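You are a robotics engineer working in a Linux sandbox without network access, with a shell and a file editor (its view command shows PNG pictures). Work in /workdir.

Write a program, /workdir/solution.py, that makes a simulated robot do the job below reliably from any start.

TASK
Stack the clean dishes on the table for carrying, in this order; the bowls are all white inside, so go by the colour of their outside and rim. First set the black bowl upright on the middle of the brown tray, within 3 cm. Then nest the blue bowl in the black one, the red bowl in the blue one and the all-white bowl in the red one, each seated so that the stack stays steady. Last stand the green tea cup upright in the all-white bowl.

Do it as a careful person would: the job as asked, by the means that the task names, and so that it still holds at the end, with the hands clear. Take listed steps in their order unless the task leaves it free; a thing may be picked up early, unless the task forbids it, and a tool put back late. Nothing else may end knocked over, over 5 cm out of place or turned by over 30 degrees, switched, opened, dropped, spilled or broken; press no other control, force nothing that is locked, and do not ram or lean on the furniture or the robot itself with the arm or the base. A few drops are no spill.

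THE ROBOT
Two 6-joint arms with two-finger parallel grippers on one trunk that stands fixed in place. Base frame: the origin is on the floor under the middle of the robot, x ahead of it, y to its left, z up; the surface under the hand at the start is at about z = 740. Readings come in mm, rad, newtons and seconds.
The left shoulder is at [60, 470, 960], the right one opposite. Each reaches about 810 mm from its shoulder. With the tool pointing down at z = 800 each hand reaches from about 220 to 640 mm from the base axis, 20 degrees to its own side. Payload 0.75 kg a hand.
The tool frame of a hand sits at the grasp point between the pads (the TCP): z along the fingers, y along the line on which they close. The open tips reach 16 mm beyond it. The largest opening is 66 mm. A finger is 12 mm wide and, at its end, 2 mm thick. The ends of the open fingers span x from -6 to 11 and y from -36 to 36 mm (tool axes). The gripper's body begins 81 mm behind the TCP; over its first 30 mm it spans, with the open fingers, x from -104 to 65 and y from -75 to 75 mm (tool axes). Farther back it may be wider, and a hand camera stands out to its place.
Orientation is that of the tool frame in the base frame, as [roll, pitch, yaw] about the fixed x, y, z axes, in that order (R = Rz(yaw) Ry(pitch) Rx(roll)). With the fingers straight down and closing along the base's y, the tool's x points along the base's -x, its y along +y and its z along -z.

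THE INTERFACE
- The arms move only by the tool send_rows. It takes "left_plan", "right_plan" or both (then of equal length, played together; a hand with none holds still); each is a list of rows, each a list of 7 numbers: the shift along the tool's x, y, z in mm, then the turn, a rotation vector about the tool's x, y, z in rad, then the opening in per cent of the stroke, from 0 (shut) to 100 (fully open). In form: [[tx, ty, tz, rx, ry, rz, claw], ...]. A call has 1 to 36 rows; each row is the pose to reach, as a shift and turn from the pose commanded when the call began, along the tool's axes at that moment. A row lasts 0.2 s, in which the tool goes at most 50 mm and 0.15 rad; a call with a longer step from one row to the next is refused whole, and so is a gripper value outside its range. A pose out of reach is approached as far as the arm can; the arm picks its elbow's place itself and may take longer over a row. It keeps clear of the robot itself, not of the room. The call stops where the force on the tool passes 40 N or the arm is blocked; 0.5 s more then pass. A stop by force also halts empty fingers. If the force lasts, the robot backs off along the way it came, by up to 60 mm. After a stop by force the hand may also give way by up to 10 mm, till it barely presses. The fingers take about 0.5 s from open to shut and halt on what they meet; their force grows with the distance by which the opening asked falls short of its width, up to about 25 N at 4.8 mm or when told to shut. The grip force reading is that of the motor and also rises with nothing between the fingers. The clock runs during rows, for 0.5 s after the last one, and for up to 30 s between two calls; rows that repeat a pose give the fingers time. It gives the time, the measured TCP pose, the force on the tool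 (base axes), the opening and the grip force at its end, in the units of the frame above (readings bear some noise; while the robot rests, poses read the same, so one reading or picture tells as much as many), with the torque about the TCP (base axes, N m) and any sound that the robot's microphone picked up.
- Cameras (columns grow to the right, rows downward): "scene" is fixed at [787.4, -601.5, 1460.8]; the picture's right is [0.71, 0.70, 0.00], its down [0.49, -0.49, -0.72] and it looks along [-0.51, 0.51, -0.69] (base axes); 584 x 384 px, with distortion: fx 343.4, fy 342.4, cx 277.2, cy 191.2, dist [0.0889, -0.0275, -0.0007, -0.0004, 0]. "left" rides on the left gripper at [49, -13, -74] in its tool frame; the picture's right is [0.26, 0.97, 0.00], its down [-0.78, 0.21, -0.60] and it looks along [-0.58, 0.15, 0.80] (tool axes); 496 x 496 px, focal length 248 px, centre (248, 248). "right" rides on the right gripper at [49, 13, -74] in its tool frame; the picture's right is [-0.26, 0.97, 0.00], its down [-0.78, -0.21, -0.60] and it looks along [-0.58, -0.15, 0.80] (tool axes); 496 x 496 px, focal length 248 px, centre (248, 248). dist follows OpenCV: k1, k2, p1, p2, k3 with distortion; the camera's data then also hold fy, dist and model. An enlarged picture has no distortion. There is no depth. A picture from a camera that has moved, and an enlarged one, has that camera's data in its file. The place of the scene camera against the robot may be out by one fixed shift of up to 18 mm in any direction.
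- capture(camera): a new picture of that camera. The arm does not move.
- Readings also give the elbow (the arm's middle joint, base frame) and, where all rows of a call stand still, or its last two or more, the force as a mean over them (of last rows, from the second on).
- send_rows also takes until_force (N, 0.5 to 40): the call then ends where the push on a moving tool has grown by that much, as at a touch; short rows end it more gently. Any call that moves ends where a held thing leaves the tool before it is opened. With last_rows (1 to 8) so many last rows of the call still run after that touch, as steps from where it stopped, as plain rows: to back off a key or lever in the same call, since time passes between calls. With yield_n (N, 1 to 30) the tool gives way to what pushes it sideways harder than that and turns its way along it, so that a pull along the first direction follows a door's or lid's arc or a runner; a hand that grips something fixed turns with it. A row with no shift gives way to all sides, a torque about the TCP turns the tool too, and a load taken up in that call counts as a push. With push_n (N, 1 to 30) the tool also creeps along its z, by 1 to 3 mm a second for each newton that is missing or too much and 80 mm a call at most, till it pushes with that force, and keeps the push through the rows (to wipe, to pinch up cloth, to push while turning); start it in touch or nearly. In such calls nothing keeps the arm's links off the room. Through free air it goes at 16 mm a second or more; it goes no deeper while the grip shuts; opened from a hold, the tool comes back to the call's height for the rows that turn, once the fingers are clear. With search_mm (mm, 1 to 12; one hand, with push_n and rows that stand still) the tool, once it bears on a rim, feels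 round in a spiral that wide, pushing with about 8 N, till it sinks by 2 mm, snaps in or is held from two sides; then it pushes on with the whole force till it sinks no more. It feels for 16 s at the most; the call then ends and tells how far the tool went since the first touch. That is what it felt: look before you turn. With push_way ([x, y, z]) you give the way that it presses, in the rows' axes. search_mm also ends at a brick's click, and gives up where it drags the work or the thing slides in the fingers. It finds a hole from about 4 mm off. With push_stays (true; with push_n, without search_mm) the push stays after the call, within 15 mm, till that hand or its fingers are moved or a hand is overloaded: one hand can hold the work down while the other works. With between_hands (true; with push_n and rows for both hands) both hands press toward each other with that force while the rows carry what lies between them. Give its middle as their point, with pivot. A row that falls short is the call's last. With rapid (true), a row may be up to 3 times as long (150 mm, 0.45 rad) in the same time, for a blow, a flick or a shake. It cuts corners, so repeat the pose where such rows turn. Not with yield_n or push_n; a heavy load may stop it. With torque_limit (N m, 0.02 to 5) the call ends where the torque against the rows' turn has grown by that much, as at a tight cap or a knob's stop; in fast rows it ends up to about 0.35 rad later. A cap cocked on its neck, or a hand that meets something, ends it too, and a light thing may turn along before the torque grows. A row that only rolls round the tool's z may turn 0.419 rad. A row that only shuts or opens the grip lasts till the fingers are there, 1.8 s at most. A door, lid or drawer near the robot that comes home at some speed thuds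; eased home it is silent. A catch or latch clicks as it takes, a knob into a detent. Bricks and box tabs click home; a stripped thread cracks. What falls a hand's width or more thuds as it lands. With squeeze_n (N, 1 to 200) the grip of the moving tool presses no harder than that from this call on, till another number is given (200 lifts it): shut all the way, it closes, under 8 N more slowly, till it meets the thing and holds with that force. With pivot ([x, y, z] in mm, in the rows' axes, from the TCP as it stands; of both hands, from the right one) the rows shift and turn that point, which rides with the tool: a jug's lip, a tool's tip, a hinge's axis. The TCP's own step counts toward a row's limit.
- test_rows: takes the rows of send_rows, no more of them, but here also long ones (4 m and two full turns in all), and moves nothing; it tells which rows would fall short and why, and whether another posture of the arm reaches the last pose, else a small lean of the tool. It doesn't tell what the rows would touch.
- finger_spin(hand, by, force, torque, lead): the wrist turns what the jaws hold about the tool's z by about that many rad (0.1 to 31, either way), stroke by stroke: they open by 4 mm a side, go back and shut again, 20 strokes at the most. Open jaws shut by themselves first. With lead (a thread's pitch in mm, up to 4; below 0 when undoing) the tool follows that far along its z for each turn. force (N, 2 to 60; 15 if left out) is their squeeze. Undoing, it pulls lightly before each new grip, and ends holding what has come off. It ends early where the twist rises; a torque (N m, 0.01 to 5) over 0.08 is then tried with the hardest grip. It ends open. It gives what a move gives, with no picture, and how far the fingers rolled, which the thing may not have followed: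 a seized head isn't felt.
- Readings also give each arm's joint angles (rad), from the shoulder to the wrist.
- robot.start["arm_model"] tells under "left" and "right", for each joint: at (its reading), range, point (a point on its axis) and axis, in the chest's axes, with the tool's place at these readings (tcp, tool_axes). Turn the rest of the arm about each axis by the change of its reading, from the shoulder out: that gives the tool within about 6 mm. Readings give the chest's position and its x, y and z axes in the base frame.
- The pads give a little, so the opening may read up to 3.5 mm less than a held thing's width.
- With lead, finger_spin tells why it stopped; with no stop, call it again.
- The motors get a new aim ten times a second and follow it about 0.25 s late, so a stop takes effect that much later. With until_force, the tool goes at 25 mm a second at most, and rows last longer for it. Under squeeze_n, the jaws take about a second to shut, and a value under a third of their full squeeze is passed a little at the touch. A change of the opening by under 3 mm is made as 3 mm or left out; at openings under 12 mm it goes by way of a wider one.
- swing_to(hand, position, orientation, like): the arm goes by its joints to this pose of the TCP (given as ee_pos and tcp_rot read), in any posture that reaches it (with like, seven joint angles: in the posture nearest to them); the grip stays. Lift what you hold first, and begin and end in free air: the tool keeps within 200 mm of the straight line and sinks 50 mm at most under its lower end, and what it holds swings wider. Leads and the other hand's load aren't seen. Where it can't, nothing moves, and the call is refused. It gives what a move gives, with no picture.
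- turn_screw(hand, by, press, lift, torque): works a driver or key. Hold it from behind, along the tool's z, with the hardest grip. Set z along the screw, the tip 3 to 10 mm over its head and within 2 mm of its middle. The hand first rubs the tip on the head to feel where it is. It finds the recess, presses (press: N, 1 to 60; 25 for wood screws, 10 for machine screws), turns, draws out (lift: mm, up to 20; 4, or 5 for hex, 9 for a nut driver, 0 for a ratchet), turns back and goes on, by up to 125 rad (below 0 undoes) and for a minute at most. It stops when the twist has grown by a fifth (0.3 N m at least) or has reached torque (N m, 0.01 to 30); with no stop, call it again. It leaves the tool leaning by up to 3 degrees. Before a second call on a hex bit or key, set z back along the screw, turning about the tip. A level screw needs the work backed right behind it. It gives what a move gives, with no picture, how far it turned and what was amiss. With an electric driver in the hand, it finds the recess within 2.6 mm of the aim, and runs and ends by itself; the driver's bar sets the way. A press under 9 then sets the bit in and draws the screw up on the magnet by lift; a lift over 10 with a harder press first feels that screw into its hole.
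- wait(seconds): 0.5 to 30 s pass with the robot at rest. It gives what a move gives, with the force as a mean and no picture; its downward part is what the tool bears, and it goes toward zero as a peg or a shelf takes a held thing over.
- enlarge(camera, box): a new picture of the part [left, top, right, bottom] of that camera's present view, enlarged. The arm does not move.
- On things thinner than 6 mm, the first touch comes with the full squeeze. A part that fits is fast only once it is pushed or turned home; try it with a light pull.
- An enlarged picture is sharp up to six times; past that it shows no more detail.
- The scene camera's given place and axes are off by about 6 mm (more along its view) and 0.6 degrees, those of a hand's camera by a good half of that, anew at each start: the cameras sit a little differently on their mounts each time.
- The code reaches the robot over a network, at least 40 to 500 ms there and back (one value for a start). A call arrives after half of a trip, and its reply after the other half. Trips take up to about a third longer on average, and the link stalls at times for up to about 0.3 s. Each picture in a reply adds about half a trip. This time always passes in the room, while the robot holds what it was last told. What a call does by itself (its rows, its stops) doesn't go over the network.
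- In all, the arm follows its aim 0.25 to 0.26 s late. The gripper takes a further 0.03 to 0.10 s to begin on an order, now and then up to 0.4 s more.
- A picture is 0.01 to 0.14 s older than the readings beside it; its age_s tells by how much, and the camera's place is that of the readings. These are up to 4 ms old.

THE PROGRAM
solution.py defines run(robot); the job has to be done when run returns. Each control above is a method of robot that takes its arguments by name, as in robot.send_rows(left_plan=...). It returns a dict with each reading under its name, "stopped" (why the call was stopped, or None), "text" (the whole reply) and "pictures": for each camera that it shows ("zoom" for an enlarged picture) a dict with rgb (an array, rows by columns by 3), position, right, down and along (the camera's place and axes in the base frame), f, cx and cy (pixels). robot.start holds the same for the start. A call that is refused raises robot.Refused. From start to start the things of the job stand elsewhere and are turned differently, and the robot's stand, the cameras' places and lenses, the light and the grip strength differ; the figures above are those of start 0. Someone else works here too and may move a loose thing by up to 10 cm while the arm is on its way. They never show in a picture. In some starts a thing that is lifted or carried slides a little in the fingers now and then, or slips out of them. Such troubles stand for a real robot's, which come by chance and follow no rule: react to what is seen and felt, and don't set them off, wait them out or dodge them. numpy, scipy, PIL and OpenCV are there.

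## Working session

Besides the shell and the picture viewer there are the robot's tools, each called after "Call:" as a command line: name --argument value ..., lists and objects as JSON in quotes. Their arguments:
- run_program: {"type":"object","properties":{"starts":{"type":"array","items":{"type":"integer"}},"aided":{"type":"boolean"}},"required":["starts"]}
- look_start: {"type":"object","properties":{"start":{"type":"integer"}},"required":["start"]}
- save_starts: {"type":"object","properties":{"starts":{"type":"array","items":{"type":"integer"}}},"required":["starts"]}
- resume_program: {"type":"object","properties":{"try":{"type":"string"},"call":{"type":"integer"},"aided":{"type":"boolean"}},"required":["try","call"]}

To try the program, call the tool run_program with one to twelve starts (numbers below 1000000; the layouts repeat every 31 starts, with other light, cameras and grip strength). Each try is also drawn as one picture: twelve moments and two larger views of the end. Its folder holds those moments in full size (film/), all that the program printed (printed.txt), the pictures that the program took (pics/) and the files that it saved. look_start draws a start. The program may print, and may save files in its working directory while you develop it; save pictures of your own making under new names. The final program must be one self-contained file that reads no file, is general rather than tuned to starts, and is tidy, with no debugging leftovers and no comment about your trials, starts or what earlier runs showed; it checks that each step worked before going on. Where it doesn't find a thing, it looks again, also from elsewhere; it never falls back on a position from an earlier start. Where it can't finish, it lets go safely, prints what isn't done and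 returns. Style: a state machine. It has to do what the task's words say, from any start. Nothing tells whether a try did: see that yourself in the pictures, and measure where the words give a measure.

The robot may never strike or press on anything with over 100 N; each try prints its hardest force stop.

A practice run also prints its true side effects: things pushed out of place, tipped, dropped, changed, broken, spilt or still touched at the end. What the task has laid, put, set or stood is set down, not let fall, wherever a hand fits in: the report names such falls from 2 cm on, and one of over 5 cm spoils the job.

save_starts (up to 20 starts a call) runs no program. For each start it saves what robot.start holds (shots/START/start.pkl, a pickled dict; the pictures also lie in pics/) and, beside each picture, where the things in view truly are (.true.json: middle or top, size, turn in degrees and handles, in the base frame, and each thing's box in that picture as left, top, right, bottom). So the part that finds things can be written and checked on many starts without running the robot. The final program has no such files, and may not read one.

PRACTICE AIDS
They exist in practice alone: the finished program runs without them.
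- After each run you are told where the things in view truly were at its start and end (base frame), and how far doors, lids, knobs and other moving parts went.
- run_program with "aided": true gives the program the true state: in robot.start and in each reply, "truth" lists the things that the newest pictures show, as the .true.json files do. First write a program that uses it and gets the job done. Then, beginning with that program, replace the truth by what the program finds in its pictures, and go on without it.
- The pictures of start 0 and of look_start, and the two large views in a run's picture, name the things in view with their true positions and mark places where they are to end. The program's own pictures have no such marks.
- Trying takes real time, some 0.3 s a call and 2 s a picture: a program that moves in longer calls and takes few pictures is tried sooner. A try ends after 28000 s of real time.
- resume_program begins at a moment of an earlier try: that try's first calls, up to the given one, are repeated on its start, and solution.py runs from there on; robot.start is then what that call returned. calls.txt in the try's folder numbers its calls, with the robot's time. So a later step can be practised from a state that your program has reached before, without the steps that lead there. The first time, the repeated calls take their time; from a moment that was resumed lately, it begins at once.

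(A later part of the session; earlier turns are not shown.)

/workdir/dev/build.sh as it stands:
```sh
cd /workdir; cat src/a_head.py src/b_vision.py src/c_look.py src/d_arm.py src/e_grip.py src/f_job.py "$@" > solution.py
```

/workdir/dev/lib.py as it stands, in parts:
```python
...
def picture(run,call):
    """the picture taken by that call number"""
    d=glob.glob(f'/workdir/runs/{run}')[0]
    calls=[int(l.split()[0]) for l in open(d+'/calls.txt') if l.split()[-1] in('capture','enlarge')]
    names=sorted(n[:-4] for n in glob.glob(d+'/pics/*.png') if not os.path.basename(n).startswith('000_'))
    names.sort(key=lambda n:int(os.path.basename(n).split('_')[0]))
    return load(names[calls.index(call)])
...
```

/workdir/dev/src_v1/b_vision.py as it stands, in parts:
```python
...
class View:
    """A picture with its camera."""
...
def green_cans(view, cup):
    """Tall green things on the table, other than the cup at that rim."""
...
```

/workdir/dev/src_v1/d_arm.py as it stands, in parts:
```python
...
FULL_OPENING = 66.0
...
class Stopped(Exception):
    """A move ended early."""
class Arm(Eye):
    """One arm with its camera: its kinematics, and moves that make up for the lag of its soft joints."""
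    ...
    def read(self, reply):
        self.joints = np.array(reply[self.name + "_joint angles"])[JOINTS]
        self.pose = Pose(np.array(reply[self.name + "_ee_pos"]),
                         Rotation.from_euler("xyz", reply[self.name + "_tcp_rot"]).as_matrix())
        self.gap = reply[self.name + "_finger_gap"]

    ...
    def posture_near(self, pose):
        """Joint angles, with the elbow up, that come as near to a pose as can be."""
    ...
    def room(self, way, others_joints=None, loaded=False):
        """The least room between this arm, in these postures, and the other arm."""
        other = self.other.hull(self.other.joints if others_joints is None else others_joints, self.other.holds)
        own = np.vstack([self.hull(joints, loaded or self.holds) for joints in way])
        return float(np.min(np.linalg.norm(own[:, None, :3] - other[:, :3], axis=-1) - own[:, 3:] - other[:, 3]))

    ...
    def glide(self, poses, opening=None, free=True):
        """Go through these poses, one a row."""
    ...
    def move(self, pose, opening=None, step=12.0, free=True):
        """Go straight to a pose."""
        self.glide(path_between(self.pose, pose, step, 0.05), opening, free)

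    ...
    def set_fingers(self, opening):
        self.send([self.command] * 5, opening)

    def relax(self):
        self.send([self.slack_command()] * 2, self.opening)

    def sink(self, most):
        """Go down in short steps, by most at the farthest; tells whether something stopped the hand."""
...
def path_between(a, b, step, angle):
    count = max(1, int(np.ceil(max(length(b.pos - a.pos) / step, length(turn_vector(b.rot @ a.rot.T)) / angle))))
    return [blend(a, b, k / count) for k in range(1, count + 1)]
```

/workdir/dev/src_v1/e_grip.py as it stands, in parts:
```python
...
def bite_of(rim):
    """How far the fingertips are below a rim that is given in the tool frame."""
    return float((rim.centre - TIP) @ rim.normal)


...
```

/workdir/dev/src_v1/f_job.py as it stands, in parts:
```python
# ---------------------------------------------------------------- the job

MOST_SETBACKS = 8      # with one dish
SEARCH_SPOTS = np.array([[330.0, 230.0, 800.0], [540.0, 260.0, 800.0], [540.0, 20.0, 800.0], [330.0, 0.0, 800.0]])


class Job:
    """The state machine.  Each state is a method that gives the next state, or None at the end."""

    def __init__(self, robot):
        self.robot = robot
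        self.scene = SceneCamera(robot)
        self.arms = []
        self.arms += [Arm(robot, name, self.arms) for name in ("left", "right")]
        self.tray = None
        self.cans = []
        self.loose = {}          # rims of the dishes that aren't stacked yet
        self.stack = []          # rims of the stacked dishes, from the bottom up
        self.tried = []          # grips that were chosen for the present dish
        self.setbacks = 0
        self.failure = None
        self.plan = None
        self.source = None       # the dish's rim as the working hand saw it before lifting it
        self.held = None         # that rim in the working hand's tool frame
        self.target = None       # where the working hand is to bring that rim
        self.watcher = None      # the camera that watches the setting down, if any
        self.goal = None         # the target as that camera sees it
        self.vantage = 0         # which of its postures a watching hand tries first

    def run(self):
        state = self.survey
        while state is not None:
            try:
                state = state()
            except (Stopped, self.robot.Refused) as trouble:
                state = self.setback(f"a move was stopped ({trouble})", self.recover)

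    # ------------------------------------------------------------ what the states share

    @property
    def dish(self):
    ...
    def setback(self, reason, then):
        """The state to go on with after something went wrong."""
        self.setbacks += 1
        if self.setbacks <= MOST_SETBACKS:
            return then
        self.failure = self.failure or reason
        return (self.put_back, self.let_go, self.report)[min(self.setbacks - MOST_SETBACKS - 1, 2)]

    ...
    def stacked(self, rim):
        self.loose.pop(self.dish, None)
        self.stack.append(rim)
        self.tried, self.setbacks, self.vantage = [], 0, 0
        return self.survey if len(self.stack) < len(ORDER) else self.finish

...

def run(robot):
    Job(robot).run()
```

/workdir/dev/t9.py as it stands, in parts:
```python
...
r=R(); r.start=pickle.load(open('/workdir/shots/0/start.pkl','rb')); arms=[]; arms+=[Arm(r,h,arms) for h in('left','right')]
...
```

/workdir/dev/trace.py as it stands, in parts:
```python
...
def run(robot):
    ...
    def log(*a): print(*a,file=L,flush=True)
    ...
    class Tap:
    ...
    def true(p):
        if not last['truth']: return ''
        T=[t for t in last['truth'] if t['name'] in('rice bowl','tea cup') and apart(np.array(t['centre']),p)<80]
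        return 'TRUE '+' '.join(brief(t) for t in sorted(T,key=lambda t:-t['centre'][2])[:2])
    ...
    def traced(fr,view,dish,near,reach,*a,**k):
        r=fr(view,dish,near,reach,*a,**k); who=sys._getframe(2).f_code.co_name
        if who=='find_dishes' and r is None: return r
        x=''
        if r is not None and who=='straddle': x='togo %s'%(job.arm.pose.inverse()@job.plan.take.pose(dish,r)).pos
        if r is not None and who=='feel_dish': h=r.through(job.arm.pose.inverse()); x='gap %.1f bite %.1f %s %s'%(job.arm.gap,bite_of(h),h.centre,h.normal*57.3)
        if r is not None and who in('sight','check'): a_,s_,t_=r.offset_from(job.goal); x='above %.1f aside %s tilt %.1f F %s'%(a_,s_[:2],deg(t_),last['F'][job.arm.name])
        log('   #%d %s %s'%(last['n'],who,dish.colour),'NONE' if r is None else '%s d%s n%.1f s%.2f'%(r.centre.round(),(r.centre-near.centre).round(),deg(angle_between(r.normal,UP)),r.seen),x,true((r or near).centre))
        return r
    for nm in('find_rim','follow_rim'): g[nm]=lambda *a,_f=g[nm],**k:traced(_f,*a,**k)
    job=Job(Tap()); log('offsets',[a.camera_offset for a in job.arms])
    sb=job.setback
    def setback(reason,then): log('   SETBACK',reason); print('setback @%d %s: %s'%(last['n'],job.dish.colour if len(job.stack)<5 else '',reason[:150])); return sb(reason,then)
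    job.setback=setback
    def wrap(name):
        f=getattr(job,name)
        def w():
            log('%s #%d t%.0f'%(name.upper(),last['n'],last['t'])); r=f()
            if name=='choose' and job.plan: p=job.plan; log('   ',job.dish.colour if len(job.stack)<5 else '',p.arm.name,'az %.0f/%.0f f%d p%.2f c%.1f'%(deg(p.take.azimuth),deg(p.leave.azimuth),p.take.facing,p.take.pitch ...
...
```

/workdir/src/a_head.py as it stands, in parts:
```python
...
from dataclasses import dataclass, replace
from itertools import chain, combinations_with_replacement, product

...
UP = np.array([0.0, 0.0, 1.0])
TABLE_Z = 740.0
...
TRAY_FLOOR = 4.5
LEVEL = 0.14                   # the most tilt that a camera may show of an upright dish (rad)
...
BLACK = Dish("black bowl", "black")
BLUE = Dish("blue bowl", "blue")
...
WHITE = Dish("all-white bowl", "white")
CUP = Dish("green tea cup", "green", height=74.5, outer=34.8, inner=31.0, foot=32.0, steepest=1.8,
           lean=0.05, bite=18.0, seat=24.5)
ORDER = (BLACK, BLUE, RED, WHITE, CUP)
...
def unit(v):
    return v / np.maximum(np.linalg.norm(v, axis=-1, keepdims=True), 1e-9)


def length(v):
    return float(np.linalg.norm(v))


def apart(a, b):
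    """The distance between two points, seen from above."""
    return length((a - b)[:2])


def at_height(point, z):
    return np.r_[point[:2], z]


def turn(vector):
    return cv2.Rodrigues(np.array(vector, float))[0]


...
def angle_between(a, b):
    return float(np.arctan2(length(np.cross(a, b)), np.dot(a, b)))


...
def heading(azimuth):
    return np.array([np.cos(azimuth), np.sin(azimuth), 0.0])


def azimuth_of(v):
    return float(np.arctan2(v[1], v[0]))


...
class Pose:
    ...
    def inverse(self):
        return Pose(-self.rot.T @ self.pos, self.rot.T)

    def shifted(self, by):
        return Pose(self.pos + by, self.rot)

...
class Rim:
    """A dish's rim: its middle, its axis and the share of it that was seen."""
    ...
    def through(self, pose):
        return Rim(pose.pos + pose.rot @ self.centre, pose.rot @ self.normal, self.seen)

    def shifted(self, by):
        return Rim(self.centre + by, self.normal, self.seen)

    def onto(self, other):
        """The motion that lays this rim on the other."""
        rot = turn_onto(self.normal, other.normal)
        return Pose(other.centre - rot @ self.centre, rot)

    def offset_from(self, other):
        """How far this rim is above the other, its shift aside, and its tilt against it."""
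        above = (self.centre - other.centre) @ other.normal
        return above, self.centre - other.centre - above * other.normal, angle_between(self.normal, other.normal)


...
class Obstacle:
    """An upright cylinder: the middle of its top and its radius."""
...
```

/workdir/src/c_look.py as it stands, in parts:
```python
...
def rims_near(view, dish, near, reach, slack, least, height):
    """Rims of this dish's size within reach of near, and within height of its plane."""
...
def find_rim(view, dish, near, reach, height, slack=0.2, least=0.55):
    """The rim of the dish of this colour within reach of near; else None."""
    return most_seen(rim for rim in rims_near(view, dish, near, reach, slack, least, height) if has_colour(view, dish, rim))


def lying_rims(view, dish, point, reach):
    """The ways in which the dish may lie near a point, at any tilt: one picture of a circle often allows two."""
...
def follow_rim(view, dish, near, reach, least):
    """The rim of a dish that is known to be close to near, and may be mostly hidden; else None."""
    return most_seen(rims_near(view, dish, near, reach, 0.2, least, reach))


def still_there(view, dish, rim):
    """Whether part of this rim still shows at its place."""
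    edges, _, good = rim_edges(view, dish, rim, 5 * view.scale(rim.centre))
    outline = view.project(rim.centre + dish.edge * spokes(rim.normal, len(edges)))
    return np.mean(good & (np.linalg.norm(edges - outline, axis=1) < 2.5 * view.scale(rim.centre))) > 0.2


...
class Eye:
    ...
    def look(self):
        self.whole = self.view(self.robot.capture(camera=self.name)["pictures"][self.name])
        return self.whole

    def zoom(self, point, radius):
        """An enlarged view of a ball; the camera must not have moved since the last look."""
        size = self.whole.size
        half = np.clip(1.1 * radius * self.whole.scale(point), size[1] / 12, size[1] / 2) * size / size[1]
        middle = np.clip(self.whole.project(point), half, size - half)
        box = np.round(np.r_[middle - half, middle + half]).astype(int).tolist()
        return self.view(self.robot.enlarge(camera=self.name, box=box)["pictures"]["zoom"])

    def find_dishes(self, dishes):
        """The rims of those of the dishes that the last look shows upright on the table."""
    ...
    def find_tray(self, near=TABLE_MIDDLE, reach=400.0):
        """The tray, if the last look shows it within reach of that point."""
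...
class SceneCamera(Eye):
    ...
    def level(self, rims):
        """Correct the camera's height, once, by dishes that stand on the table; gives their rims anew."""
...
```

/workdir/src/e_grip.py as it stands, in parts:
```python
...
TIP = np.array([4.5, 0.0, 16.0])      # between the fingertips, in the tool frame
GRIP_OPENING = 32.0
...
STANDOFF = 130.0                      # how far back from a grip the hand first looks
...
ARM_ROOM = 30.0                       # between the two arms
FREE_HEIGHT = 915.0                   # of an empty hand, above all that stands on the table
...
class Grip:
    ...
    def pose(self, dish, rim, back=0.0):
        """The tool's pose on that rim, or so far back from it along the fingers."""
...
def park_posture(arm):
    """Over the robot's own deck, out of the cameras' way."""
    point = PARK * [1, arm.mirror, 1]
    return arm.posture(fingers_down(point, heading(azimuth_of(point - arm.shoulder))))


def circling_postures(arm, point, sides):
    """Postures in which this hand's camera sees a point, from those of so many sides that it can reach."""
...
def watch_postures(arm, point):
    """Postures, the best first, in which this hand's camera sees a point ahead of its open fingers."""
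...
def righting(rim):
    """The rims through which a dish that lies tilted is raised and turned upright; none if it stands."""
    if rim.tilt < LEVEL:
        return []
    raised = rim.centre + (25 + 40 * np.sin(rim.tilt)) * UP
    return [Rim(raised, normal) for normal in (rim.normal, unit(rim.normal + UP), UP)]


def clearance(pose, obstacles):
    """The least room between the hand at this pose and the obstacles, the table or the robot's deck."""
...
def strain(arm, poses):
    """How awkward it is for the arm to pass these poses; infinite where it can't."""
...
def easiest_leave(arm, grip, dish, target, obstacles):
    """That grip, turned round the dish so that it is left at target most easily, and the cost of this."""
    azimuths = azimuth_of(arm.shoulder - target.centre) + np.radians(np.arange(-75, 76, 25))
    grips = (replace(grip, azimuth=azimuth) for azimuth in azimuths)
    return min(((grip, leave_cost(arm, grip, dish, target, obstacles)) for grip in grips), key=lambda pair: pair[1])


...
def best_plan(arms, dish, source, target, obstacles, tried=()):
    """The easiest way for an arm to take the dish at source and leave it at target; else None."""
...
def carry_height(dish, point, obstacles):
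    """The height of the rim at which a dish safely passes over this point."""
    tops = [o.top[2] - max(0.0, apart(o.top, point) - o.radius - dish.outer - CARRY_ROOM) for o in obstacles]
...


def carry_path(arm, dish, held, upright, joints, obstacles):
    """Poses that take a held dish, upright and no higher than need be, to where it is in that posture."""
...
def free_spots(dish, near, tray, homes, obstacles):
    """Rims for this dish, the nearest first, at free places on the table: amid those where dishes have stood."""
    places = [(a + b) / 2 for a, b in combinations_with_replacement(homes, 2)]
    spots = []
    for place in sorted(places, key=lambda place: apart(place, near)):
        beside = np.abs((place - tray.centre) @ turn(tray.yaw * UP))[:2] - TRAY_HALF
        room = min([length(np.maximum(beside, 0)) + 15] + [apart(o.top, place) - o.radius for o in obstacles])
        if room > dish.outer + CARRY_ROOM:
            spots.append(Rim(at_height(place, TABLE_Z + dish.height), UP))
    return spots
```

```bash
cd /workdir && python3 - <<'E'
def sub(p,old,new):
    s=open(p).read(); assert s.count(old)==1,(p,old,s.count(old)); open(p,'w').write(s.replace(old,new))
sub('src/e_grip.py','''    places = [(a + b) / 2 for a, b in combinations_with_replacement(homes, 2)]
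''','''    places = list(homes) + [place for a, b in combinations(homes, 2) for place in np.linspace(a, b, 5)[1:-1]]
''')
sub('src/a_head.py','combinations_with_replacement','combinations')
open('src/f_job.py','w').write('''# ---------------------------------------------------------------- the job

MOST_SETBACKS = 20
OFF_MIDDLE = 25.0      # a stack that stands farther from the tray's middle is built anew
SEARCH_SPOTS = [np.array([x, y, 800.0]) for x in (540, 330) for y in (110, -110, 330, -330)]


class Job:
    """The state machine.  Each state is a method that gives the next state, or None at the end."""

    def __init__(self, robot):
        self.robot = robot
        self.scene = SceneCamera(robot)
        self.arms = []
        self.arms += [Arm(robot, name, self.arms) for name in ("left", "right")]
        self.tray = None
        self.cans = []
        self.homes = {}          # where each dish was first seen on the table
        self.loose = {}          # rims of the dishes that aren't stacked, as last seen or lost
        self.stack = []          # rims of the stacked dishes, from the bottom up
        self.tried = []          # grips that were chosen for the present dish
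        self.setbacks = 0
        self.failure = None      # why the job was given up
        self.plan = None
        self.source = None       # the dish's rim as the working hand saw it before lifting it
        self.held = None         # that rim in the working hand's tool frame
        self.target = None       # where the working hand is to bring that rim
        self.watcher = None      # the camera that watches the setting down, if any
        self.goal = None         # the target as that camera sees it
        self.vantage = 0         # which of its postures a watching hand tries first

    def run(self):
        state = self.survey
        while state is not None:
            try:
                state = state()
            except (Stopped, self.robot.Refused) as trouble:
                state = self.setback(f"a move was stopped ({trouble})", self.recover)

    # ------------------------------------------------------------ what the states share

    @property
    def dish(self):
        """The dish whose turn it is."""
        return ORDER[min(len(self.stack), len(ORDER) - 1)]

    @property
    def top(self):
        """The dish on top of the stack."""
        return ORDER[len(self.stack) - 1]

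    @property
    def arm(self):
        return self.plan.arm

    @property
    def nesting(self):
        return self.watcher in self.arms

    def setback(self, reason, then, weight=1):
        """The state to go on with after something went wrong; too many setbacks lead step by step to the end."""
        self.setbacks += weight
        if self.setbacks <= MOST_SETBACKS:
            return then
        if self.failure is None:
            self.failure, self.setbacks = reason, MOST_SETBACKS + 1
        return (self.lay_aside, self.let_go, self.report)[min(self.setbacks - MOST_SETBACKS - 1, 2)]

    def obstacles(self):
        standing = [(dish, rim) for dish, rim in self.loose.items() if dish != self.dish] + list(zip(ORDER, self.stack))
        return self.cans + [Obstacle(rim.centre + dish.outer * np.sin(rim.tilt) * UP, dish.outer) for dish, rim in standing]

    def seat(self):
        """Where the present dish's rim belongs."""
        if self.stack:
            return self.stack[-1].shifted(self.dish.seat * UP)
        return Rim(at_height(self.tray.centre, TABLE_Z + TRAY_FLOOR + self.dish.height), UP)

    def spots_near(self, point):
        return free_spots(self.dish, point, self.tray, list(self.homes.values()), self.obstacles())

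    def in_hand(self):
        """The held dish's rim, as the working hand has it."""
        return self.held.through(self.arm.pose)

    def push(self, rim):
        """Count the present dish as stacked."""
        self.loose.pop(self.dish, None)
        self.stack.append(rim)
        self.tried, self.vantage = [], 0

    def pop(self):
        """Count the stack's top dish as loose again."""
        top = self.top
        self.loose[top] = self.stack.pop()
        self.tried = []

    def shift_stack(self, point):
        self.stack = [Rim(at_height(point, rim.centre[2]), UP) for rim in self.stack]

    def park(self, *arms):
        """Park these arms, first the one that has the most room for it."""
        for arm in sorted(arms, key=lambda arm: -arm.room(np.linspace(arm.joints, park_posture(arm), 8)[1:])):
            arm.swing(park_posture(arm), FULL_OPENING)

    def draw_back(self):
        """Take the empty hand back along its fingers, and up."""
        self.arm.move(self.arm.pose @ Pose(-30 * UP, np.eye(3)), step=6)
        self.arm.move(self.arm.pose.shifted(max(70, FREE_HEIGHT - self.arm.pose.pos[2]) * UP), FULL_OPENING)

    def renew_tray(self):
        """Look for the tray in the scene camera's last picture; gives how far it has moved."""
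        known, found = self.tray, self.scene.find_tray()
        if found is None or (known is not None and apart(found.centre, known.centre) < 6):
            return np.zeros(3)
        self.tray = found
        return found.centre - (known or found).centre

    def stack_fault(self):
        """What the scene camera's last picture shows to be wrong with the stack, if anything."""
        known = self.stack[-1]
        rim = find_rim(self.scene.zoom(known.centre, 160), self.top, known, 110, 40)
        if rim is None:
            return None
        if rim.tilt > LEVEL or abs(rim.centre[2] - known.centre[2]) > 20:
            return f"the {self.top.name} isn't seated"
        self.shift_stack(rim.centre)
        return "the stack is off the tray's middle" if apart(rim.centre, self.tray.centre) > OFF_MIDDLE else None

    def viewpoints(self):
        """Bring the cameras to one view after another; gives each camera and the point at which it looks."""
        last = [at_height(self.loose[self.dish].centre, 800)] if self.dish in self.loose else []
        if last and self.stack and apart(last[0], self.stack[-1].centre) < 200:
            last.insert(0, self.seat().centre)
        for spot, sides in [(spot, 7) for spot in last] + [(spot, 3) for spot in SEARCH_SPOTS]:
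            yield self.scene, spot
            for arm in sorted(self.arms, key=lambda arm: apart(arm.shoulder, spot))[:1 + (sides > 3)]:
                for joints in circling_postures(arm, spot, sides):
                    if arm.room(np.linspace(arm.joints, joints, 7)) > ARM_ROOM:
                        arm.swing(joints, FULL_OPENING)
                        yield arm, spot
                self.park(arm)

    def adopt(self, plan, target, watcher):
        self.plan, self.target, self.watcher = plan, target, watcher
        self.tried.append(plan.take)
        self.goal = None if self.nesting else target
        return self.watch if self.nesting else self.reach

    def find_stack(self, postures):
        """The stack's top rim, as the watching hand sees it from one of these postures; else None."""
        known = self.stack[-1]
        for _ in postures:
            self.watcher.swing(postures[self.vantage % len(postures)], FULL_OPENING)
            for rough in chain(rims_near(self.watcher.look(), self.top, known, 140, 0.1, 0.5, 45), [known]):
                rim = find_rim(self.watcher.zoom(rough.centre, 100), self.top, rough, 40, 40, 0.1, 0.6)
                if rim is not None:
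                    return rim
            self.vantage += 1
        return None

    def feel_dish(self):
        """Renew the dish's place in the hand from the hand's own camera."""
        if not self.arm.holds:
            raise Stopped("the dish has left the fingers")
        rim = follow_rim(self.arm.look(), self.dish, self.in_hand(), 20, 0.22)
        if rim is not None:
            self.held = rim.through(self.arm.pose.inverse())

    def sight(self, reach):
        """Renew the target from how the watching camera sees the held dish; tells whether it does."""
        if self.watcher is None:
            return False
        expected = self.in_hand().through(self.target.onto(self.goal))
        view = self.watcher.zoom(expected.centre, self.dish.outer + reach + 10)
        rim = follow_rim(view, self.dish, expected, reach, 0.4)
        if rim is None:
            return False
        if self.watcher is self.scene:
            # From so far off, the size of a half-hidden rim tells its height less well than the arm does.
            rim = Rim(view.onto(rim.centre, expected.centre[2]), rim.normal)
        self.target = self.goal.through(rim.onto(self.in_hand()))
        return True

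    # ------------------------------------------------------------ finding and choosing

    def survey(self):
        """Find the tray and the loose dishes with the scene camera, and see that the stack is in order."""
        self.park(*self.arms)
        self.scene.look()
        found = self.scene.level(self.scene.find_dishes(ORDER[len(self.stack):]))
        self.loose.update(found)
        self.homes = {dish: rim.centre for dish, rim in found.items()} | self.homes
        self.renew_tray()
        fault = self.stack and self.stack_fault()
        if fault:
            self.pop()
            return self.setback(fault, self.survey)
        if len(self.stack) == len(ORDER):
            return self.report
        self.cans = green_cans(self.scene.whole, self.loose.get(CUP))
        return self.choose if self.tray and self.dish in found else self.search

    def search(self):
        """Look closely for a dish that may have fallen: round where it last was, then all over the table."""
        found, doubtful = None, []
        for eye, spot in self.viewpoints():
            eye.look()
            self.tray = self.tray or eye.find_tray()
            if found is None:
                rims = lying_rims(eye.zoom(spot, 175), self.dish, spot, 140)
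                borne_out = [rim for rim in rims if any(angle_between(rim.normal, d.normal) < 0.2 for d in doubtful)]
                found = rims[0] if len(rims) == 1 else next(iter(borne_out), None)
                doubtful += rims
            if found is not None and self.tray is not None:
                self.loose[self.dish] = found
                self.park(*self.arms)
                return self.choose
        return self.setback(f"the {self.dish.name if self.tray else 'tray'} isn't to be seen", self.survey, 11)

    def choose(self):
        """Choose the hand and its grips.  A dish that can't go straight to its seat goes to a free place first."""
        dish, source, seat, obstacles = self.dish, self.loose[self.dish], self.seat(), self.obstacles()
        rebuilding = apart(seat.centre, self.tray.centre) > OFF_MIDDLE
        above, aside, tilt = source.offset_from(seat)
        near_enough = 8 if self.stack else min(12 + 3 * len(self.tried), OFF_MIDDLE - 3)
        if not rebuilding and abs(above) < 12 and tilt < 0.07 and length(aside) < near_enough:
            self.push(Rim(source.centre, UP))
            return self.survey
        plan = None if rebuilding else best_plan(self.arms, dish, source, seat, obstacles, self.tried)
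        if plan is not None:
            return self.adopt(plan, seat, plan.arm.other if self.stack else self.scene)
        for spot in self.spots_near(source.centre):
            if best_plan(self.arms, dish, spot, seat, obstacles) is not None:
                plan = best_plan(self.arms, dish, source, spot, obstacles, self.tried)
                if plan is not None:
                    return self.adopt(plan, spot, None)
        return self.setback(f"no hand can carry the {dish.name}", self.survey, 7)

    def watch(self):
        """Let the other hand find the stack's top rim: before the dish is taken, unless something is in the way."""
        source, known = self.loose[self.dish], self.stack[-1]
        way = self.plan.way(self.dish, source, self.target)
        postures = [joints for joints in watch_postures(self.watcher, known.centre + 15 * UP)
                    if self.arm.room(way, joints, loaded=True) > ARM_ROOM]
        if not self.arm.holds and (not postures or apart(source.centre, known.centre) < 135):
            return self.reach
        rim = self.find_stack(postures)
        if rim is None:
            if self.arm.holds:
                return self.setback("the stack isn't to be seen", self.lay_aside, 3)
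            self.pop()
            return self.setback("the stack isn't to be seen", self.survey, 3)
        if apart(rim.centre, known.centre) > 45:
            self.shift_stack(rim.centre)
        self.goal = rim.shifted(self.dish.seat * rim.normal)
        self.target = Rim(at_height(rim.centre, self.seat().centre[2]), UP)
        return self.carry if self.arm.holds else self.reach

    # ------------------------------------------------------------ taking

    def reach(self):
        """Bring the hand before the dish and find the dish with the hand's camera."""
        expected = self.loose[self.dish]
        standoff = self.plan.take.pose(self.dish, expected, STANDOFF)
        short = max(FREE_HEIGHT - standoff.pos[2], 0)
        self.arm.swing(self.arm.posture_near(standoff.shifted(short * UP)), FULL_OPENING)
        if short > 30:
            self.arm.move(standoff)
        self.source = find_rim(self.arm.look(), self.dish, expected, 45, 40, 0.15, 0.45)
        if self.source is None:
            return self.setback(f"the {self.dish.name} isn't where it was seen", self.recover)
        return self.straddle

    def straddle(self):
        """Bring the fingers to both sides of the rim, looking again after each move."""
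        arm, dish, grip = self.arm, self.dish, self.plan.take
        back = 30
        for attempt in range(7):
            arm.move(grip.pose(dish, self.source, back), GRIP_OPENING)
            rim = follow_rim(arm.look(), dish, self.source, 15, 0.25 if back == 0 else 0.45)
            if rim is None:
                break
            self.source = rim
            along, across, deeper = (arm.pose.inverse() @ grip.pose(dish, rim)).pos
            leeway = 1 + attempt / 4
            if back == 0 and abs(along) < 4 * leeway and abs(across) < 2 * leeway and abs(deeper + 0.3) < leeway:
                return self.pinch
            if abs(across) < 9:
                back = 0
        return self.setback(f"the fingers don't get round the {dish.name}'s rim", self.recover)

    def pinch(self):
        self.held = self.source.through(self.arm.pose.inverse())
        self.arm.set_fingers(0)
        if 2.5 < self.arm.gap < (12 if self.dish.is_cup else 8):
            return self.lift
        self.arm.set_fingers(GRIP_OPENING)
        return self.setback(f"the fingers missed the {self.dish.name}'s rim", self.recover)

    def lift(self):
        """Lift the dish a little, upright, and see that it comes along."""
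        poses = [self.arm.pose]
        for rim in righting(self.source) or [self.source.shifted(22 * UP)]:
            poses += path_between(poses[-1], self.source.onto(rim) @ poses[0], 8, 0.05)
        self.arm.glide(poses[1:])
        self.feel_dish()
        if self.watcher is self.scene:
            self.target = self.goal.shifted((self.source.centre - self.loose[self.dish].centre) * [1, 1, 0])
        return self.carry

    # ------------------------------------------------------------ bringing

    def carry(self):
        """Carry the dish upright to above its target."""
        arm, dish, obstacles = self.arm, self.dish, self.obstacles()
        over = Rim(at_height(self.target.centre, carry_height(dish, self.target.centre, obstacles)), UP)
        joints = arm.posture_near(self.plan.leave.pose(dish, over))
        swing = azimuth_of(over.centre - arm.shoulder) - azimuth_of(self.source.centre - arm.shoulder)
        upright = self.source.normal if self.source.tilt < LEVEL else UP
        self.target = Rim(self.target.centre, turn(swing * UP) @ upright)
        arm.glide(carry_path(arm, dish, self.held, self.target.normal, joints, obstacles))
        self.feel_dish()
        return self.aim

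    def aim(self):
        """See that the tray or the stack still is where it was, and how the dish stands to it."""
        if self.watcher is self.scene:
            self.scene.look()
            moved = self.renew_tray()
            self.goal, self.target = self.goal.shifted(moved), self.target.shifted(moved)
            self.sight(70)
        elif self.nesting:
            if self.goal is None:
                return self.step_aside
            rim = self.goal.shifted(-self.dish.seat * self.goal.normal)
            if not still_there(self.watcher.zoom(rim.centre, 100), self.top, rim):
                return self.setback("the stack isn't where it was seen", self.step_aside)
            if not self.sight(60):
                self.vantage += 1
                return self.setback(f"the {self.dish.name} isn't to be seen over the stack", self.step_aside, 2)
        return self.lower

    def step_aside(self):
        """Take the dish out of the way, so that the other hand can see the stack."""
        self.arm.move(self.arm.pose.shifted([30, 125 * self.arm.mirror, 10]))
        return self.watch

    def lower(self):
        """Lower the dish to just above its target, in line with it."""
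        for attempt in range(7):
            above, aside, tilt = self.in_hand().offset_from(self.target)
            leeway = 1 + max(attempt - 2, 0) / 3
            if above < 17 and length(aside) < 3.5 * leeway and tilt < 0.05 * leeway:
                return self.set_down
            height = above if length(aside) > 35 else 28 if length(aside) > 8 or above > 45 else 12
            self.arm.move(self.in_hand().onto(self.target.shifted(height * self.target.normal)) @ self.arm.pose, step=8)
            if not self.arm.holds:
                raise Stopped("the dish has left the fingers")
            self.sight(25)
        return self.setback(f"the {self.dish.name} doesn't come in line", self.recover)

    def set_down(self):
        """Let the dish sink till it rests, take the pressure off, and see where it stands."""
        above = self.in_hand().offset_from(self.target)[0]
        beyond = 30 if not self.nesting else 6 if self.dish.is_cup else 0
        rests = self.arm.sink(max(above + beyond, 1))
        self.arm.relax()
        if self.nesting:
            self.sight(20)
            rests = self.in_hand().offset_from(self.target)[0] < 10
        elif rests:
            self.target = Rim(at_height(self.target.centre, self.in_hand().centre[2]), self.target.normal)
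            if self.sight(25) and apart(self.in_hand().centre, self.target.centre) > 10:
                return self.setback(f"the {self.dish.name} is off the tray's middle", self.lower)
        return self.release if rests else self.setback(f"the {self.dish.name} doesn't come to rest", self.recover)

    def release(self):
        self.loose[self.dish] = self.in_hand()
        self.arm.set_fingers(20)
        self.draw_back()
        self.park(self.arm)
        if self.failure:
            return self.finish
        return self.check if self.nesting else self.survey

    def check(self):
        """See that the dish sits level and deep in the bowl below it; else it is to be taken again."""
        dish = self.dish
        rim = find_rim(self.watcher.zoom(self.goal.centre, 115), dish, self.goal, 50, 50)
        if rim is not None:
            above, aside, tilt = rim.offset_from(self.goal)
            if -11 < above < (5 if dish.is_cup else 10) and length(aside) < 14 and tilt < 0.11:
                self.push(self.seat().shifted(above * UP))
                return self.survey
        return self.setback(f"the {dish.name} isn't seated", self.survey)

    # ------------------------------------------------------------ going wrong, and ending

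    def recover(self):
        """Rise clear; then go on with the dish if it is still held, or else look for it anew."""
        if self.plan is None:
            return self.survey
        if self.arm.holds:
            self.arm.move(self.arm.pose.shifted(30 * UP), step=8)
            self.feel_dish()
            return self.carry
        if self.arm.opening == 0:
            self.loose[self.dish] = Rim(at_height(self.in_hand().centre, TABLE_Z + self.dish.height), UP)
        if self.arm.pose.pos[2] < FREE_HEIGHT + 25:
            self.draw_back()
        return self.survey

    def lay_aside(self):
        """Carry a held dish that can't be stacked now to a free place on the table."""
        if self.plan is None or not self.arm.holds:
            return self.finish if self.failure else self.survey
        self.park(self.arm.other)
        for spot in self.spots_near(self.in_hand().centre):
            leave, cost = easiest_leave(self.arm, self.plan.leave, self.dish, spot, self.obstacles())
            if cost < np.inf:
                self.plan, self.target, self.watcher = replace(self.plan, leave=leave), spot, None
                return self.carry
        return self.let_go

    def let_go(self):
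        """Set down on the spot what is still held."""
        if self.plan is not None and self.arm.holds:
            self.arm.sink(150)
            self.arm.relax()
            self.arm.set_fingers(20)
            self.draw_back()
        return self.finish if self.failure else self.survey

    def finish(self):
        self.park(*self.arms)
        return self.report

    def report(self):
        missing = ORDER[len(self.stack):]
        if missing:
            print(f"Not done, as {self.failure}: " + ", ".join(dish.name for dish in missing) + " not stacked.")
        else:
            print("Done: the four bowls are nested on the tray and the cup stands in the top one.")
        return None


def run(robot):
    Job(robot).run()
''')
p='dev/trace.py'; s=open(p).read()
s=s.replace("bite_of(h)","float((h.centre-TIP)@h.normal)").replace("put_back","lay_aside")
s=s.replace("""    job=Job(Tap());""","""    lr=g['lying_rims']
    def lying(view,dish,point,reach):
        t0=time.time(); R=lr(view,dish,point,reach); log('   #%d lying %s at %s'%(last['n'],dish.colour,point.round()),['%s n%s s%.2f'%(r.centre.round(),(r.normal*100).round(),r.seen) for r in R],'%.1fs'%(time.time()-t0),true(R[0].centre if R else point)); return R
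    g['lying_rims']=lying
    job=Job(Tap()); HOOK(job,log);""").replace("def run(robot):","def HOOK(job,log): pass\ndef run(robot):")
open(p,'w').write(s)
E
sh dev/build.sh dev/trace.py; python3 -c "import solution"; cd dev; python3 t9.py; cat > t17.py <<'E'
from lib import *
import time
for c,d in((113,BLUE),(114,BLUE),(113,BLACK),(112,WHITE),(108,BLUE),(108,BLACK)):
    v=View(picture('013_start2',c)); t0=time.time()
    p=np.array([350,-100,800.]) if d is not WHITE else np.array([500,-300,800.])
    print(c,d.colour,lying_rims(v,d,p,140),time.time()-t0)
E
python3 t17.py; grep -i -A3 "blue\|rice" ../runs/013_start2/calls.txt | head -3; python3 - <<'E'
import numpy as np,glob
R=[l.split() for f in glob.glob('/workdir/runs/013*/forces.txt') for l in open(f)]
A=np.array([r[2:] for r in R],float); F=np.linalg.norm(A[:,:3],axis=1)
for lo,hi in((0,.5),(.5,.7),(.7,.9),(.9,1.2),(1.2,1.6),(1.6,3)):
    m=(A[:,5]>lo)&(A[:,5]<=hi)
    if m.any(): print(lo,hi,m.sum(),np.percentile(F[m],[50,90,100]).round(1))
E
```

```text
[array([ 1.38, -0.29,  2.05, -0.  ,  1.39, -0.  ]), array([ 1.38, -0.29,  2.05,  0.  ,  1.39, -0.  ])]
0 [5, 5] l p0.00 125 | r p0.00 [111, 82, 116, 43, 47] | l p0.00 [106, 80, 107, 39, 45] | r p0.00 [99, 71, 99, 31, 43] | r p0.25 [51, 16, 75, -22, -13] 1.6s
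1 [4, 5] l p0.00 108 | r p0.00 [102, 73, 116, 38] | r p0.00 [-83, -71, -76, -71] | r p0.00 [75, 38, 99, 4] | r p0.00 [24, -19, 39, -35] 1.3s
2 [5, 5] l p0.00 153 | r p0.00 [105, 76, 116, 42, 41] | l p0.00 [105, 75, 107, 37, 39] | r p0.00 [99, 72, 99, 35, 38] | r p0.50 [77, 56, 78, 40, 44] 2.1s
3 [5, 5] l p0.00 103 | r p0.00 [111, 81, 116, 44, 49] | l p0.00 [106, 81, 107, 40, 47] | r p0.00 [99, 80, 99, 38, 45] | r p0.50 [49, 32, 69, 17, 22] 1.9s
4 [5, 5] l p0.00 172 | r p0.00 [115, 86, 116, 45, 52] | l p0.00 [106, 84, 107, 41, 50] | r p0.00 [99, 81, 99, 39, 49] | l p0.25 [56, 19, 77, -20, -8] 1.6s
5 [5, 5] l p0.00 106 | r p0.00 [114, 85, 116, 45, 51] | l p0.00 [106, 84, 107, 41, 50] | r p0.00 [99, 80, 99, 39, 48] | r p0.25 [52, 7, 63, -42, -9] 1.7s
6 [5, 5] l p0.00 194 | r p0.00 [122, 94, 120, 50, 78] | l p0.00 [106, 71, 107, 20, 42] | r p0.00 [99, 81, 99, 39, 49] | l p0.25 [47, 8, 61, -41, -8] 2.1s
7 [5, 5] l p0.00 133 | r p0.00 [115, 91, 116, 48, 62] | l p0.00 [106, 89, 107, 43, 60] | r p0.00 [99, 81, 100, 42, 59] | r p0.25 [66, 26, 79, -17, 0] 1.7s
8 [5, 4] l p0.00 194 | l p0.00 [-92, -78, -33, -98] | l p0.00 [57, 20, 88, -19] | r p0.50 [103, 84, 100, 52, 72] | l p0.50 [12, -32, 23, -54] 2.7s
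9 [5, 5] l p0.00 81 | r p0.00 [114, 83, 116, 45, 52] | l p0.00 [106, 84, 107, 41, 50] | r p0.00 [99, 73, 99, 32, 48] | r p0.25 [54, 31, 52, -8, 12] 1.5s
10 [5, 5] l p0.00 155 | r p0.00 [98, 69, 116, 39, 33] | l p0.00 [97, 68, 107, 35, 31] | r p0.00 [97, 66, 99, 32, 30] | r p0.50 [37, 22, 65, 8, 10] 1.7s
11 [5, 5] l p0.00 107 | r p0.00 [115, 91, 116, 48, 64] | l p0.00 [107, 90, 107, 44, 62] | r p0.00 [99, 81, 100, 42, 60] | r p0.00 [81, 45, 80, -1, 19] 1.5s
12 [5, 5] l p0.00 140 | r p0.00 [115, 89, 116, 46, 56] | l p0.00 [106, 87, 107, 42, 54] | r p0.00 [99, 81, 99, 40, 52] | r p0.00 [75, 39, 80, -9, 13] 1.6s
13 [5, 5] l p0.00 128 | r p0.00 [115, 90, 116, 47, 59] | l p0.00 [106, 88, 107, 43, 58] | r p0.00 [99, 77, 99, 38, 55] | l p0.25 [86, 66, 81, 31, 67] 1.7s
14 [5, 5] l p0.00 189 | r p0.00 [122, 94, 120, 50, 77] | l p0.00 [105, 67, 107, 18, 40] | r p0.00 [99, 81, 99, 38, 48] | l p0.50 [27, 16, 44, -11, 14] 1.8s
15 [5, 5] l p0.00 176 | r p0.00 [122, 95, 120, 51, 81] | l p0.00 [106, 87, 107, 42, 55] | r p0.00 [99, 81, 99, 40, 53] | l p0.25 [61, 27, 80, -17, -4] 1.4s
16 [5, 5] l p0.00 99 | r p0.00 [115, 87, 116, 46, 56] | l p0.00 [106, 88, 107, 42, 55] | r p0.00 [99, 80, 99, 39, 53] | r p0.25 [35, -2, 45, -55, -21] 1.4s
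17 [5, 5] l p0.00 173 | r p0.00 [106, 77, 116, 42, 41] | l p0.00 [105, 75, 107, 38, 40] | r p0.00 [99, 74, 99, 35, 38] | l p0.50 [35, 7, 63, -39, -31] 1.7s
18 [5, 5] l p0.00 139 | r p0.00 [122, 93, 120, 50, 76] | l p0.00 [106, 81, 107, 40, 48] | r p0.00 [99, 81, 99, 38, 47] | l p0.50 [48, 31, 49, 3, 13] 2.0s
19 [5, 5] l p0.00 189 | r p0.00 [122, 89, 121, 46, 65] | l p0.00 [99, 69, 107, 36, 33] | r p0.00 [99, 68, 99, 34, 32] | l p0.50 [8, 0, 38, -21, -4] 1.8s
113 blue [Rim(centre=array([ 370.5 , -142.35,  805.99]), normal=array([0.77, 0.06, 0.63]), seen=0.9652777777777778), Rim(centre=array([ 369.21, -141.15,  805.74]), normal=array([0.18, 0.77, 0.62]), seen=0.9652777777777778)] 0.305100679397583
114 blue [Rim(centre=array([ 370.78, -142.17,  806.29]), normal=array([0.77, 0.07, 0.63]), seen=0.9652777777777778), Rim(centre=array([ 369.51, -140.91,  806.14]), normal=array([0.18, 0.77, 0.62]), seen=0.9583333333333334)] 0.2974574565887451
113 black [Rim(centre=array([354.18, -31.78, 808.77]), normal=array([ 0.01, -0.  ,  1.  ]), seen=0.875)] 0.16737103462219238
112 white [Rim(centre=array([ 506.96, -297.69,  801.25]), normal=array([ 0.01, -0.  ,  1.  ]), seen=0.9166666666666666)] 0.1549816131591797
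108 blue [] 2.7512459754943848
108 black [Rim(centre=array([368.25, -25.2 , 792.42]), normal=array([-0.05, -0.06,  1.  ]), seen=0.9375)] 0.18367981910705566
0.7 0.9 21 [16.8 26.6 33.9]
0.9 1.2 20 [10.3 25.2 28.8]
1.2 1.6 253 [ 9.9 20.  28.2]
1.6 3 506 [ 9.8 14.6 20.8]
```

```bash
cd /workdir && cat > dev/mishap.py <<'E'

MODES={'black':'side','blue':'drop','red':'side','white':'drop','green':'side'}
def HOOK(job,log):
    rng=np.random.default_rng(); done=set(); carry=job.carry; aim=job.aim
    def side():
        arm,dish=job.arm,job.dish; own=job.in_hand()
        tilt=1.5 if dish.is_cup else 0.92
        c=own.centre+unit((np.array([480,job.tray.centre[1],0])-own.centre)*[1,1,0])*15
        for k in range(60):
            n=turn(tilt*heading(rng.uniform(0,7)))@UP
            low=Rim(at_height(c,TABLE_Z+(42 if dish.is_cup else 66)),n); P=[own.onto(r)@arm.pose for r in (Rim(low.centre+70*UP,unit(n+UP)),low.shifted(60*UP),low)]
            if strain(arm,[arm.pose]+P)<6 and clearance(P[-1],job.obstacles())>3: break
            if k>30: tilt*=.98
        else: log('   no mishap possible'); return False
        log('   MISHAP side',n)
        arm.move(arm.pose.shifted(45*UP))
        for p in P: arm.move(p)
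        arm.set_fingers(GRIP_OPENING); job.draw_back(); arm.set_fingers(0); return True
    def c2():
        if MODES.get(job.dish.colour)=='side' and job.dish not in done:
            done.add(job.dish)
            if side(): raise Stopped('practice mishap')
        return carry()
    def a2():
        if MODES.get(job.dish.colour)=='drop' and job.dish not in done:
            done.add(job.dish); d=heading(rng.uniform(0,7))*rng.uniform(25,95); log('   MISHAP drop',d)
            job.arm.move(job.arm.pose.shifted(d)); job.arm.set_fingers(GRIP_OPENING); job.arm.set_fingers(0); raise Stopped('practice mishap')
        return aim()
    job.carry=c2; job.aim=a2
E
sh dev/build.sh dev/trace.py dev/mishap.py; python3 -c "import solution"
```

```text
(no output)
```

Call:
run_program --starts '[33,35,38,44]' --aided true

```text
start 33: the program ran to its end; ended at 732 s after 441 calls; force stops 0; side effects: none; picture: runs/014_start33/film.png
truly, at the start (base frame, mm): rice bowl middle [275.0, 237.0, 771.0], turned -141.0 degrees; guest room tray middle [358.0, -52.0, 750.0], turned -94.0 degrees; rice bowl middle [334.0, -349.0, 771.0], turned 76.0 degrees; rice bowl middle [468.0, 229.0, 771.0], turned -143.0 degrees; rice bowl middle [511.0, -300.0, 771.0], turned 75.0 degrees; tea cup middle [620.0, -117.0, 778.0], turned 78.0 degrees
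truly, at the end (base frame, mm): rice bowl middle [360.0, -53.0, 775.0], turned -46.0 degrees; guest room tray middle [358.0, -52.0, 750.0], turned -94.0 degrees; rice bowl middle [360.0, -53.0, 788.0], turned -154.0 degrees; rice bowl middle [359.0, -53.0, 810.0], turned -62.0 degrees; rice bowl middle [360.0, -53.0, 832.0], turned 62.0 degrees; tea cup middle [361.0, -53.0, 850.0], turned 159.0 degrees
setback @28 black: a move was stopped (practice mishap)
setback @103 blue: a move was stopped (practice mishap)
setback @182 red: a move was stopped (practice mishap)
setback @269 white: a move was stopped (practice mishap)
setback @295 white: the all-white bowl isn't where it was seen
setback @318 white: the all-white bowl isn't where it was seen
setback @396 green: the fingers don't get round the green tea cup's rim
Done: the four bowls are nested on the tray and the cup stands in the top one.

start 35: the program crashed; ended at 399 s after 157 calls; force stops 0; side effects: bowl tipped; picture: runs/014_start35/film.png
truly, at the start (base frame, mm): rice bowl middle [315.0, 346.0, 771.0], turned -174.0 degrees; guest room tray middle [325.0, 47.0, 750.0], turned -93.0 degrees; rice bowl middle [310.0, -235.0, 771.0], turned -79.0 degrees; rice bowl middle [614.0, 279.0, 771.0], turned 131.0 degrees; rice bowl middle [492.0, -206.0, 771.0], turned -20.0 degrees; tea cup middle [576.0, 104.0, 778.0], turned -89.0 degrees
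truly, at the end (base frame, mm): rice bowl middle [511.0, 527.0, 38.0], turned 80.0 degrees; guest room tray middle [325.0, 47.0, 750.0], turned -93.0 degrees; rice bowl middle [310.0, -235.0, 771.0], turned -79.0 degrees; rice bowl middle [614.0, 279.0, 771.0], turned 131.0 degrees; rice bowl middle [492.0, -206.0, 771.0], turned -20.0 degrees; tea cup middle [576.0, 104.0, 778.0], turned -89.0 degrees
setback @36 black: a move was stopped (practice mishap)
Traceback (most recent call last):
  File "solution.py", line 1592, in run
    job.run()
    ~~~~~~~^^
  File "solution.py", line 1122, in run
    state = state()
  File "solution.py", line 1586, in w
    log('%s #%d t%.0f'%(name.upper(),last['n'],last['t'])); r=f()
                                                              ~^^
  File "solution.py", line 1305, in search
    return self.setback(f"the {self.dish.name if self.tray else 'tray'} isn't to be seen", self.survey, 11)
           ~~~~~~~~~~~~^^^^^^^^^^^^^^^^^^^^^^^^^^^^^^^^^^^^^^^^^^^^^^^^^^^^^^^^^^^^^^^^^^^^^^^^^^^^^^^^^^^^
TypeError: run.<locals>.setback() takes 2 positional arguments but 3 were given

start 38: the program ran to its end; ended at 446 s after 311 calls; force stops 0; side effects: none; picture: runs/014_start38/film.png
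truly, at the start (base frame, mm): rice bowl middle [274.0, 271.0, 771.0], turned -172.0 degrees; guest room tray middle [296.0, -38.0, 750.0], turned 87.0 degrees; rice bowl middle [368.0, -284.0, 771.0], turned 56.0 degrees; rice bowl middle [485.0, 254.0, 771.0], turned 142.0 degrees; rice bowl middle [521.0, -291.0, 771.0], turned 176.0 degrees; tea cup middle [545.0, -82.0, 778.0], turned 143.0 degrees; drink can middle [670.0, 200.0, 801.0], turned -60.0 degrees
truly, at the end (base frame, mm): rice bowl middle [282.0, -60.0, 775.0], turned 65.0 degrees; guest room tray middle [297.0, -38.0, 750.0], turned 87.0 degrees; rice bowl middle [282.0, -60.0, 788.0], turned 101.0 degrees; rice bowl middle [282.0, -60.0, 801.0], turned 101.0 degrees; rice bowl middle [282.0, -60.0, 815.0], turned -115.0 degrees; tea cup middle [281.0, -58.0, 833.0], turned 133.0 degrees
setback @26 black: a move was stopped (practice mishap)
setback @102 blue: a move was stopped (practice mishap)
setback @179 red: a move was stopped (practice mishap)
setback @254 white: a move was stopped (practice mishap)
Done: the four bowls are nested on the tray and the cup stands in the top one.

start 44: the program ran to its end; ended at 641 s after 533 calls; force stops 0; side effects: bowl tipped; picture: runs/014_start44/film.png
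truly, at the start (base frame, mm): rice bowl middle [285.0, 187.0, 771.0], turned -166.0 degrees; guest room tray middle [303.0, -50.0, 750.0], turned -90.0 degrees; rice bowl middle [322.0, -330.0, 771.0], turned -178.0 degrees; rice bowl middle [494.0, 163.0, 771.0], turned -177.0 degrees; rice bowl middle [498.0, -252.0, 771.0], turned 179.0 degrees; tea cup middle [539.0, 45.0, 778.0], turned -168.0 degrees; desk bell middle [703.0, -310.0, 771.0], turned -90.0 degrees
truly, at the end (base frame, mm): rice bowl middle [305.0, -51.0, 775.0], turned -76.0 degrees; guest room tray middle [303.0, -48.0, 750.0], turned -90.0 degrees; rice bowl middle [305.0, -51.0, 788.0], turned 68.0 degrees; rice bowl middle [305.0, -51.0, 809.0], turned 116.0 degrees; rice bowl middle [316.0, -63.0, 846.0], turned -105.0 degrees; tea cup middle [539.0, 45.0, 778.0], turned -168.0 degrees
setback @30 black: a move was stopped (practice mishap)
setback @102 blue: a move was stopped (practice mishap)
setback @201 red: a move was stopped (practice mishap)
setback @202 red: a move was stopped (out of reach)
setback @269 white: a move was stopped (practice mishap)
setback @290 white: the all-white bowl isn't where it was seen
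setback @310 white: the fingers don't get round the all-white bowl's rim
setback @311 white: a move was stopped (out of reach)
setback @329 white: the all-white bowl isn't where it was seen
setback @347 white: the all-white bowl isn't where it was seen
setback @365 white: the all-white bowl isn't where it was seen
setback @383 white: the all-white bowl isn't where it was seen
setback @403 white: the fingers don't get round the all-white bowl's rim
setback @421 white: the all-white bowl isn't where it was seen
setback @439 white: the all-white bowl isn't where it was seen
setback @457 white: the all-white bowl isn't where it was seen
setback @475 white: the all-white bowl isn't where it was seen
setback @493 white: the all-white bowl isn't where it was seen
setback @513 white: the fingers don't get round the all-white bowl's rim
setback @514 white: a move was stopped (out of reach)
setback @532 white: the all-white bowl isn't where it was seen
Not done, as the all-white bowl isn't where it was seen: all-white bowl, green tea cup not stacked.
```

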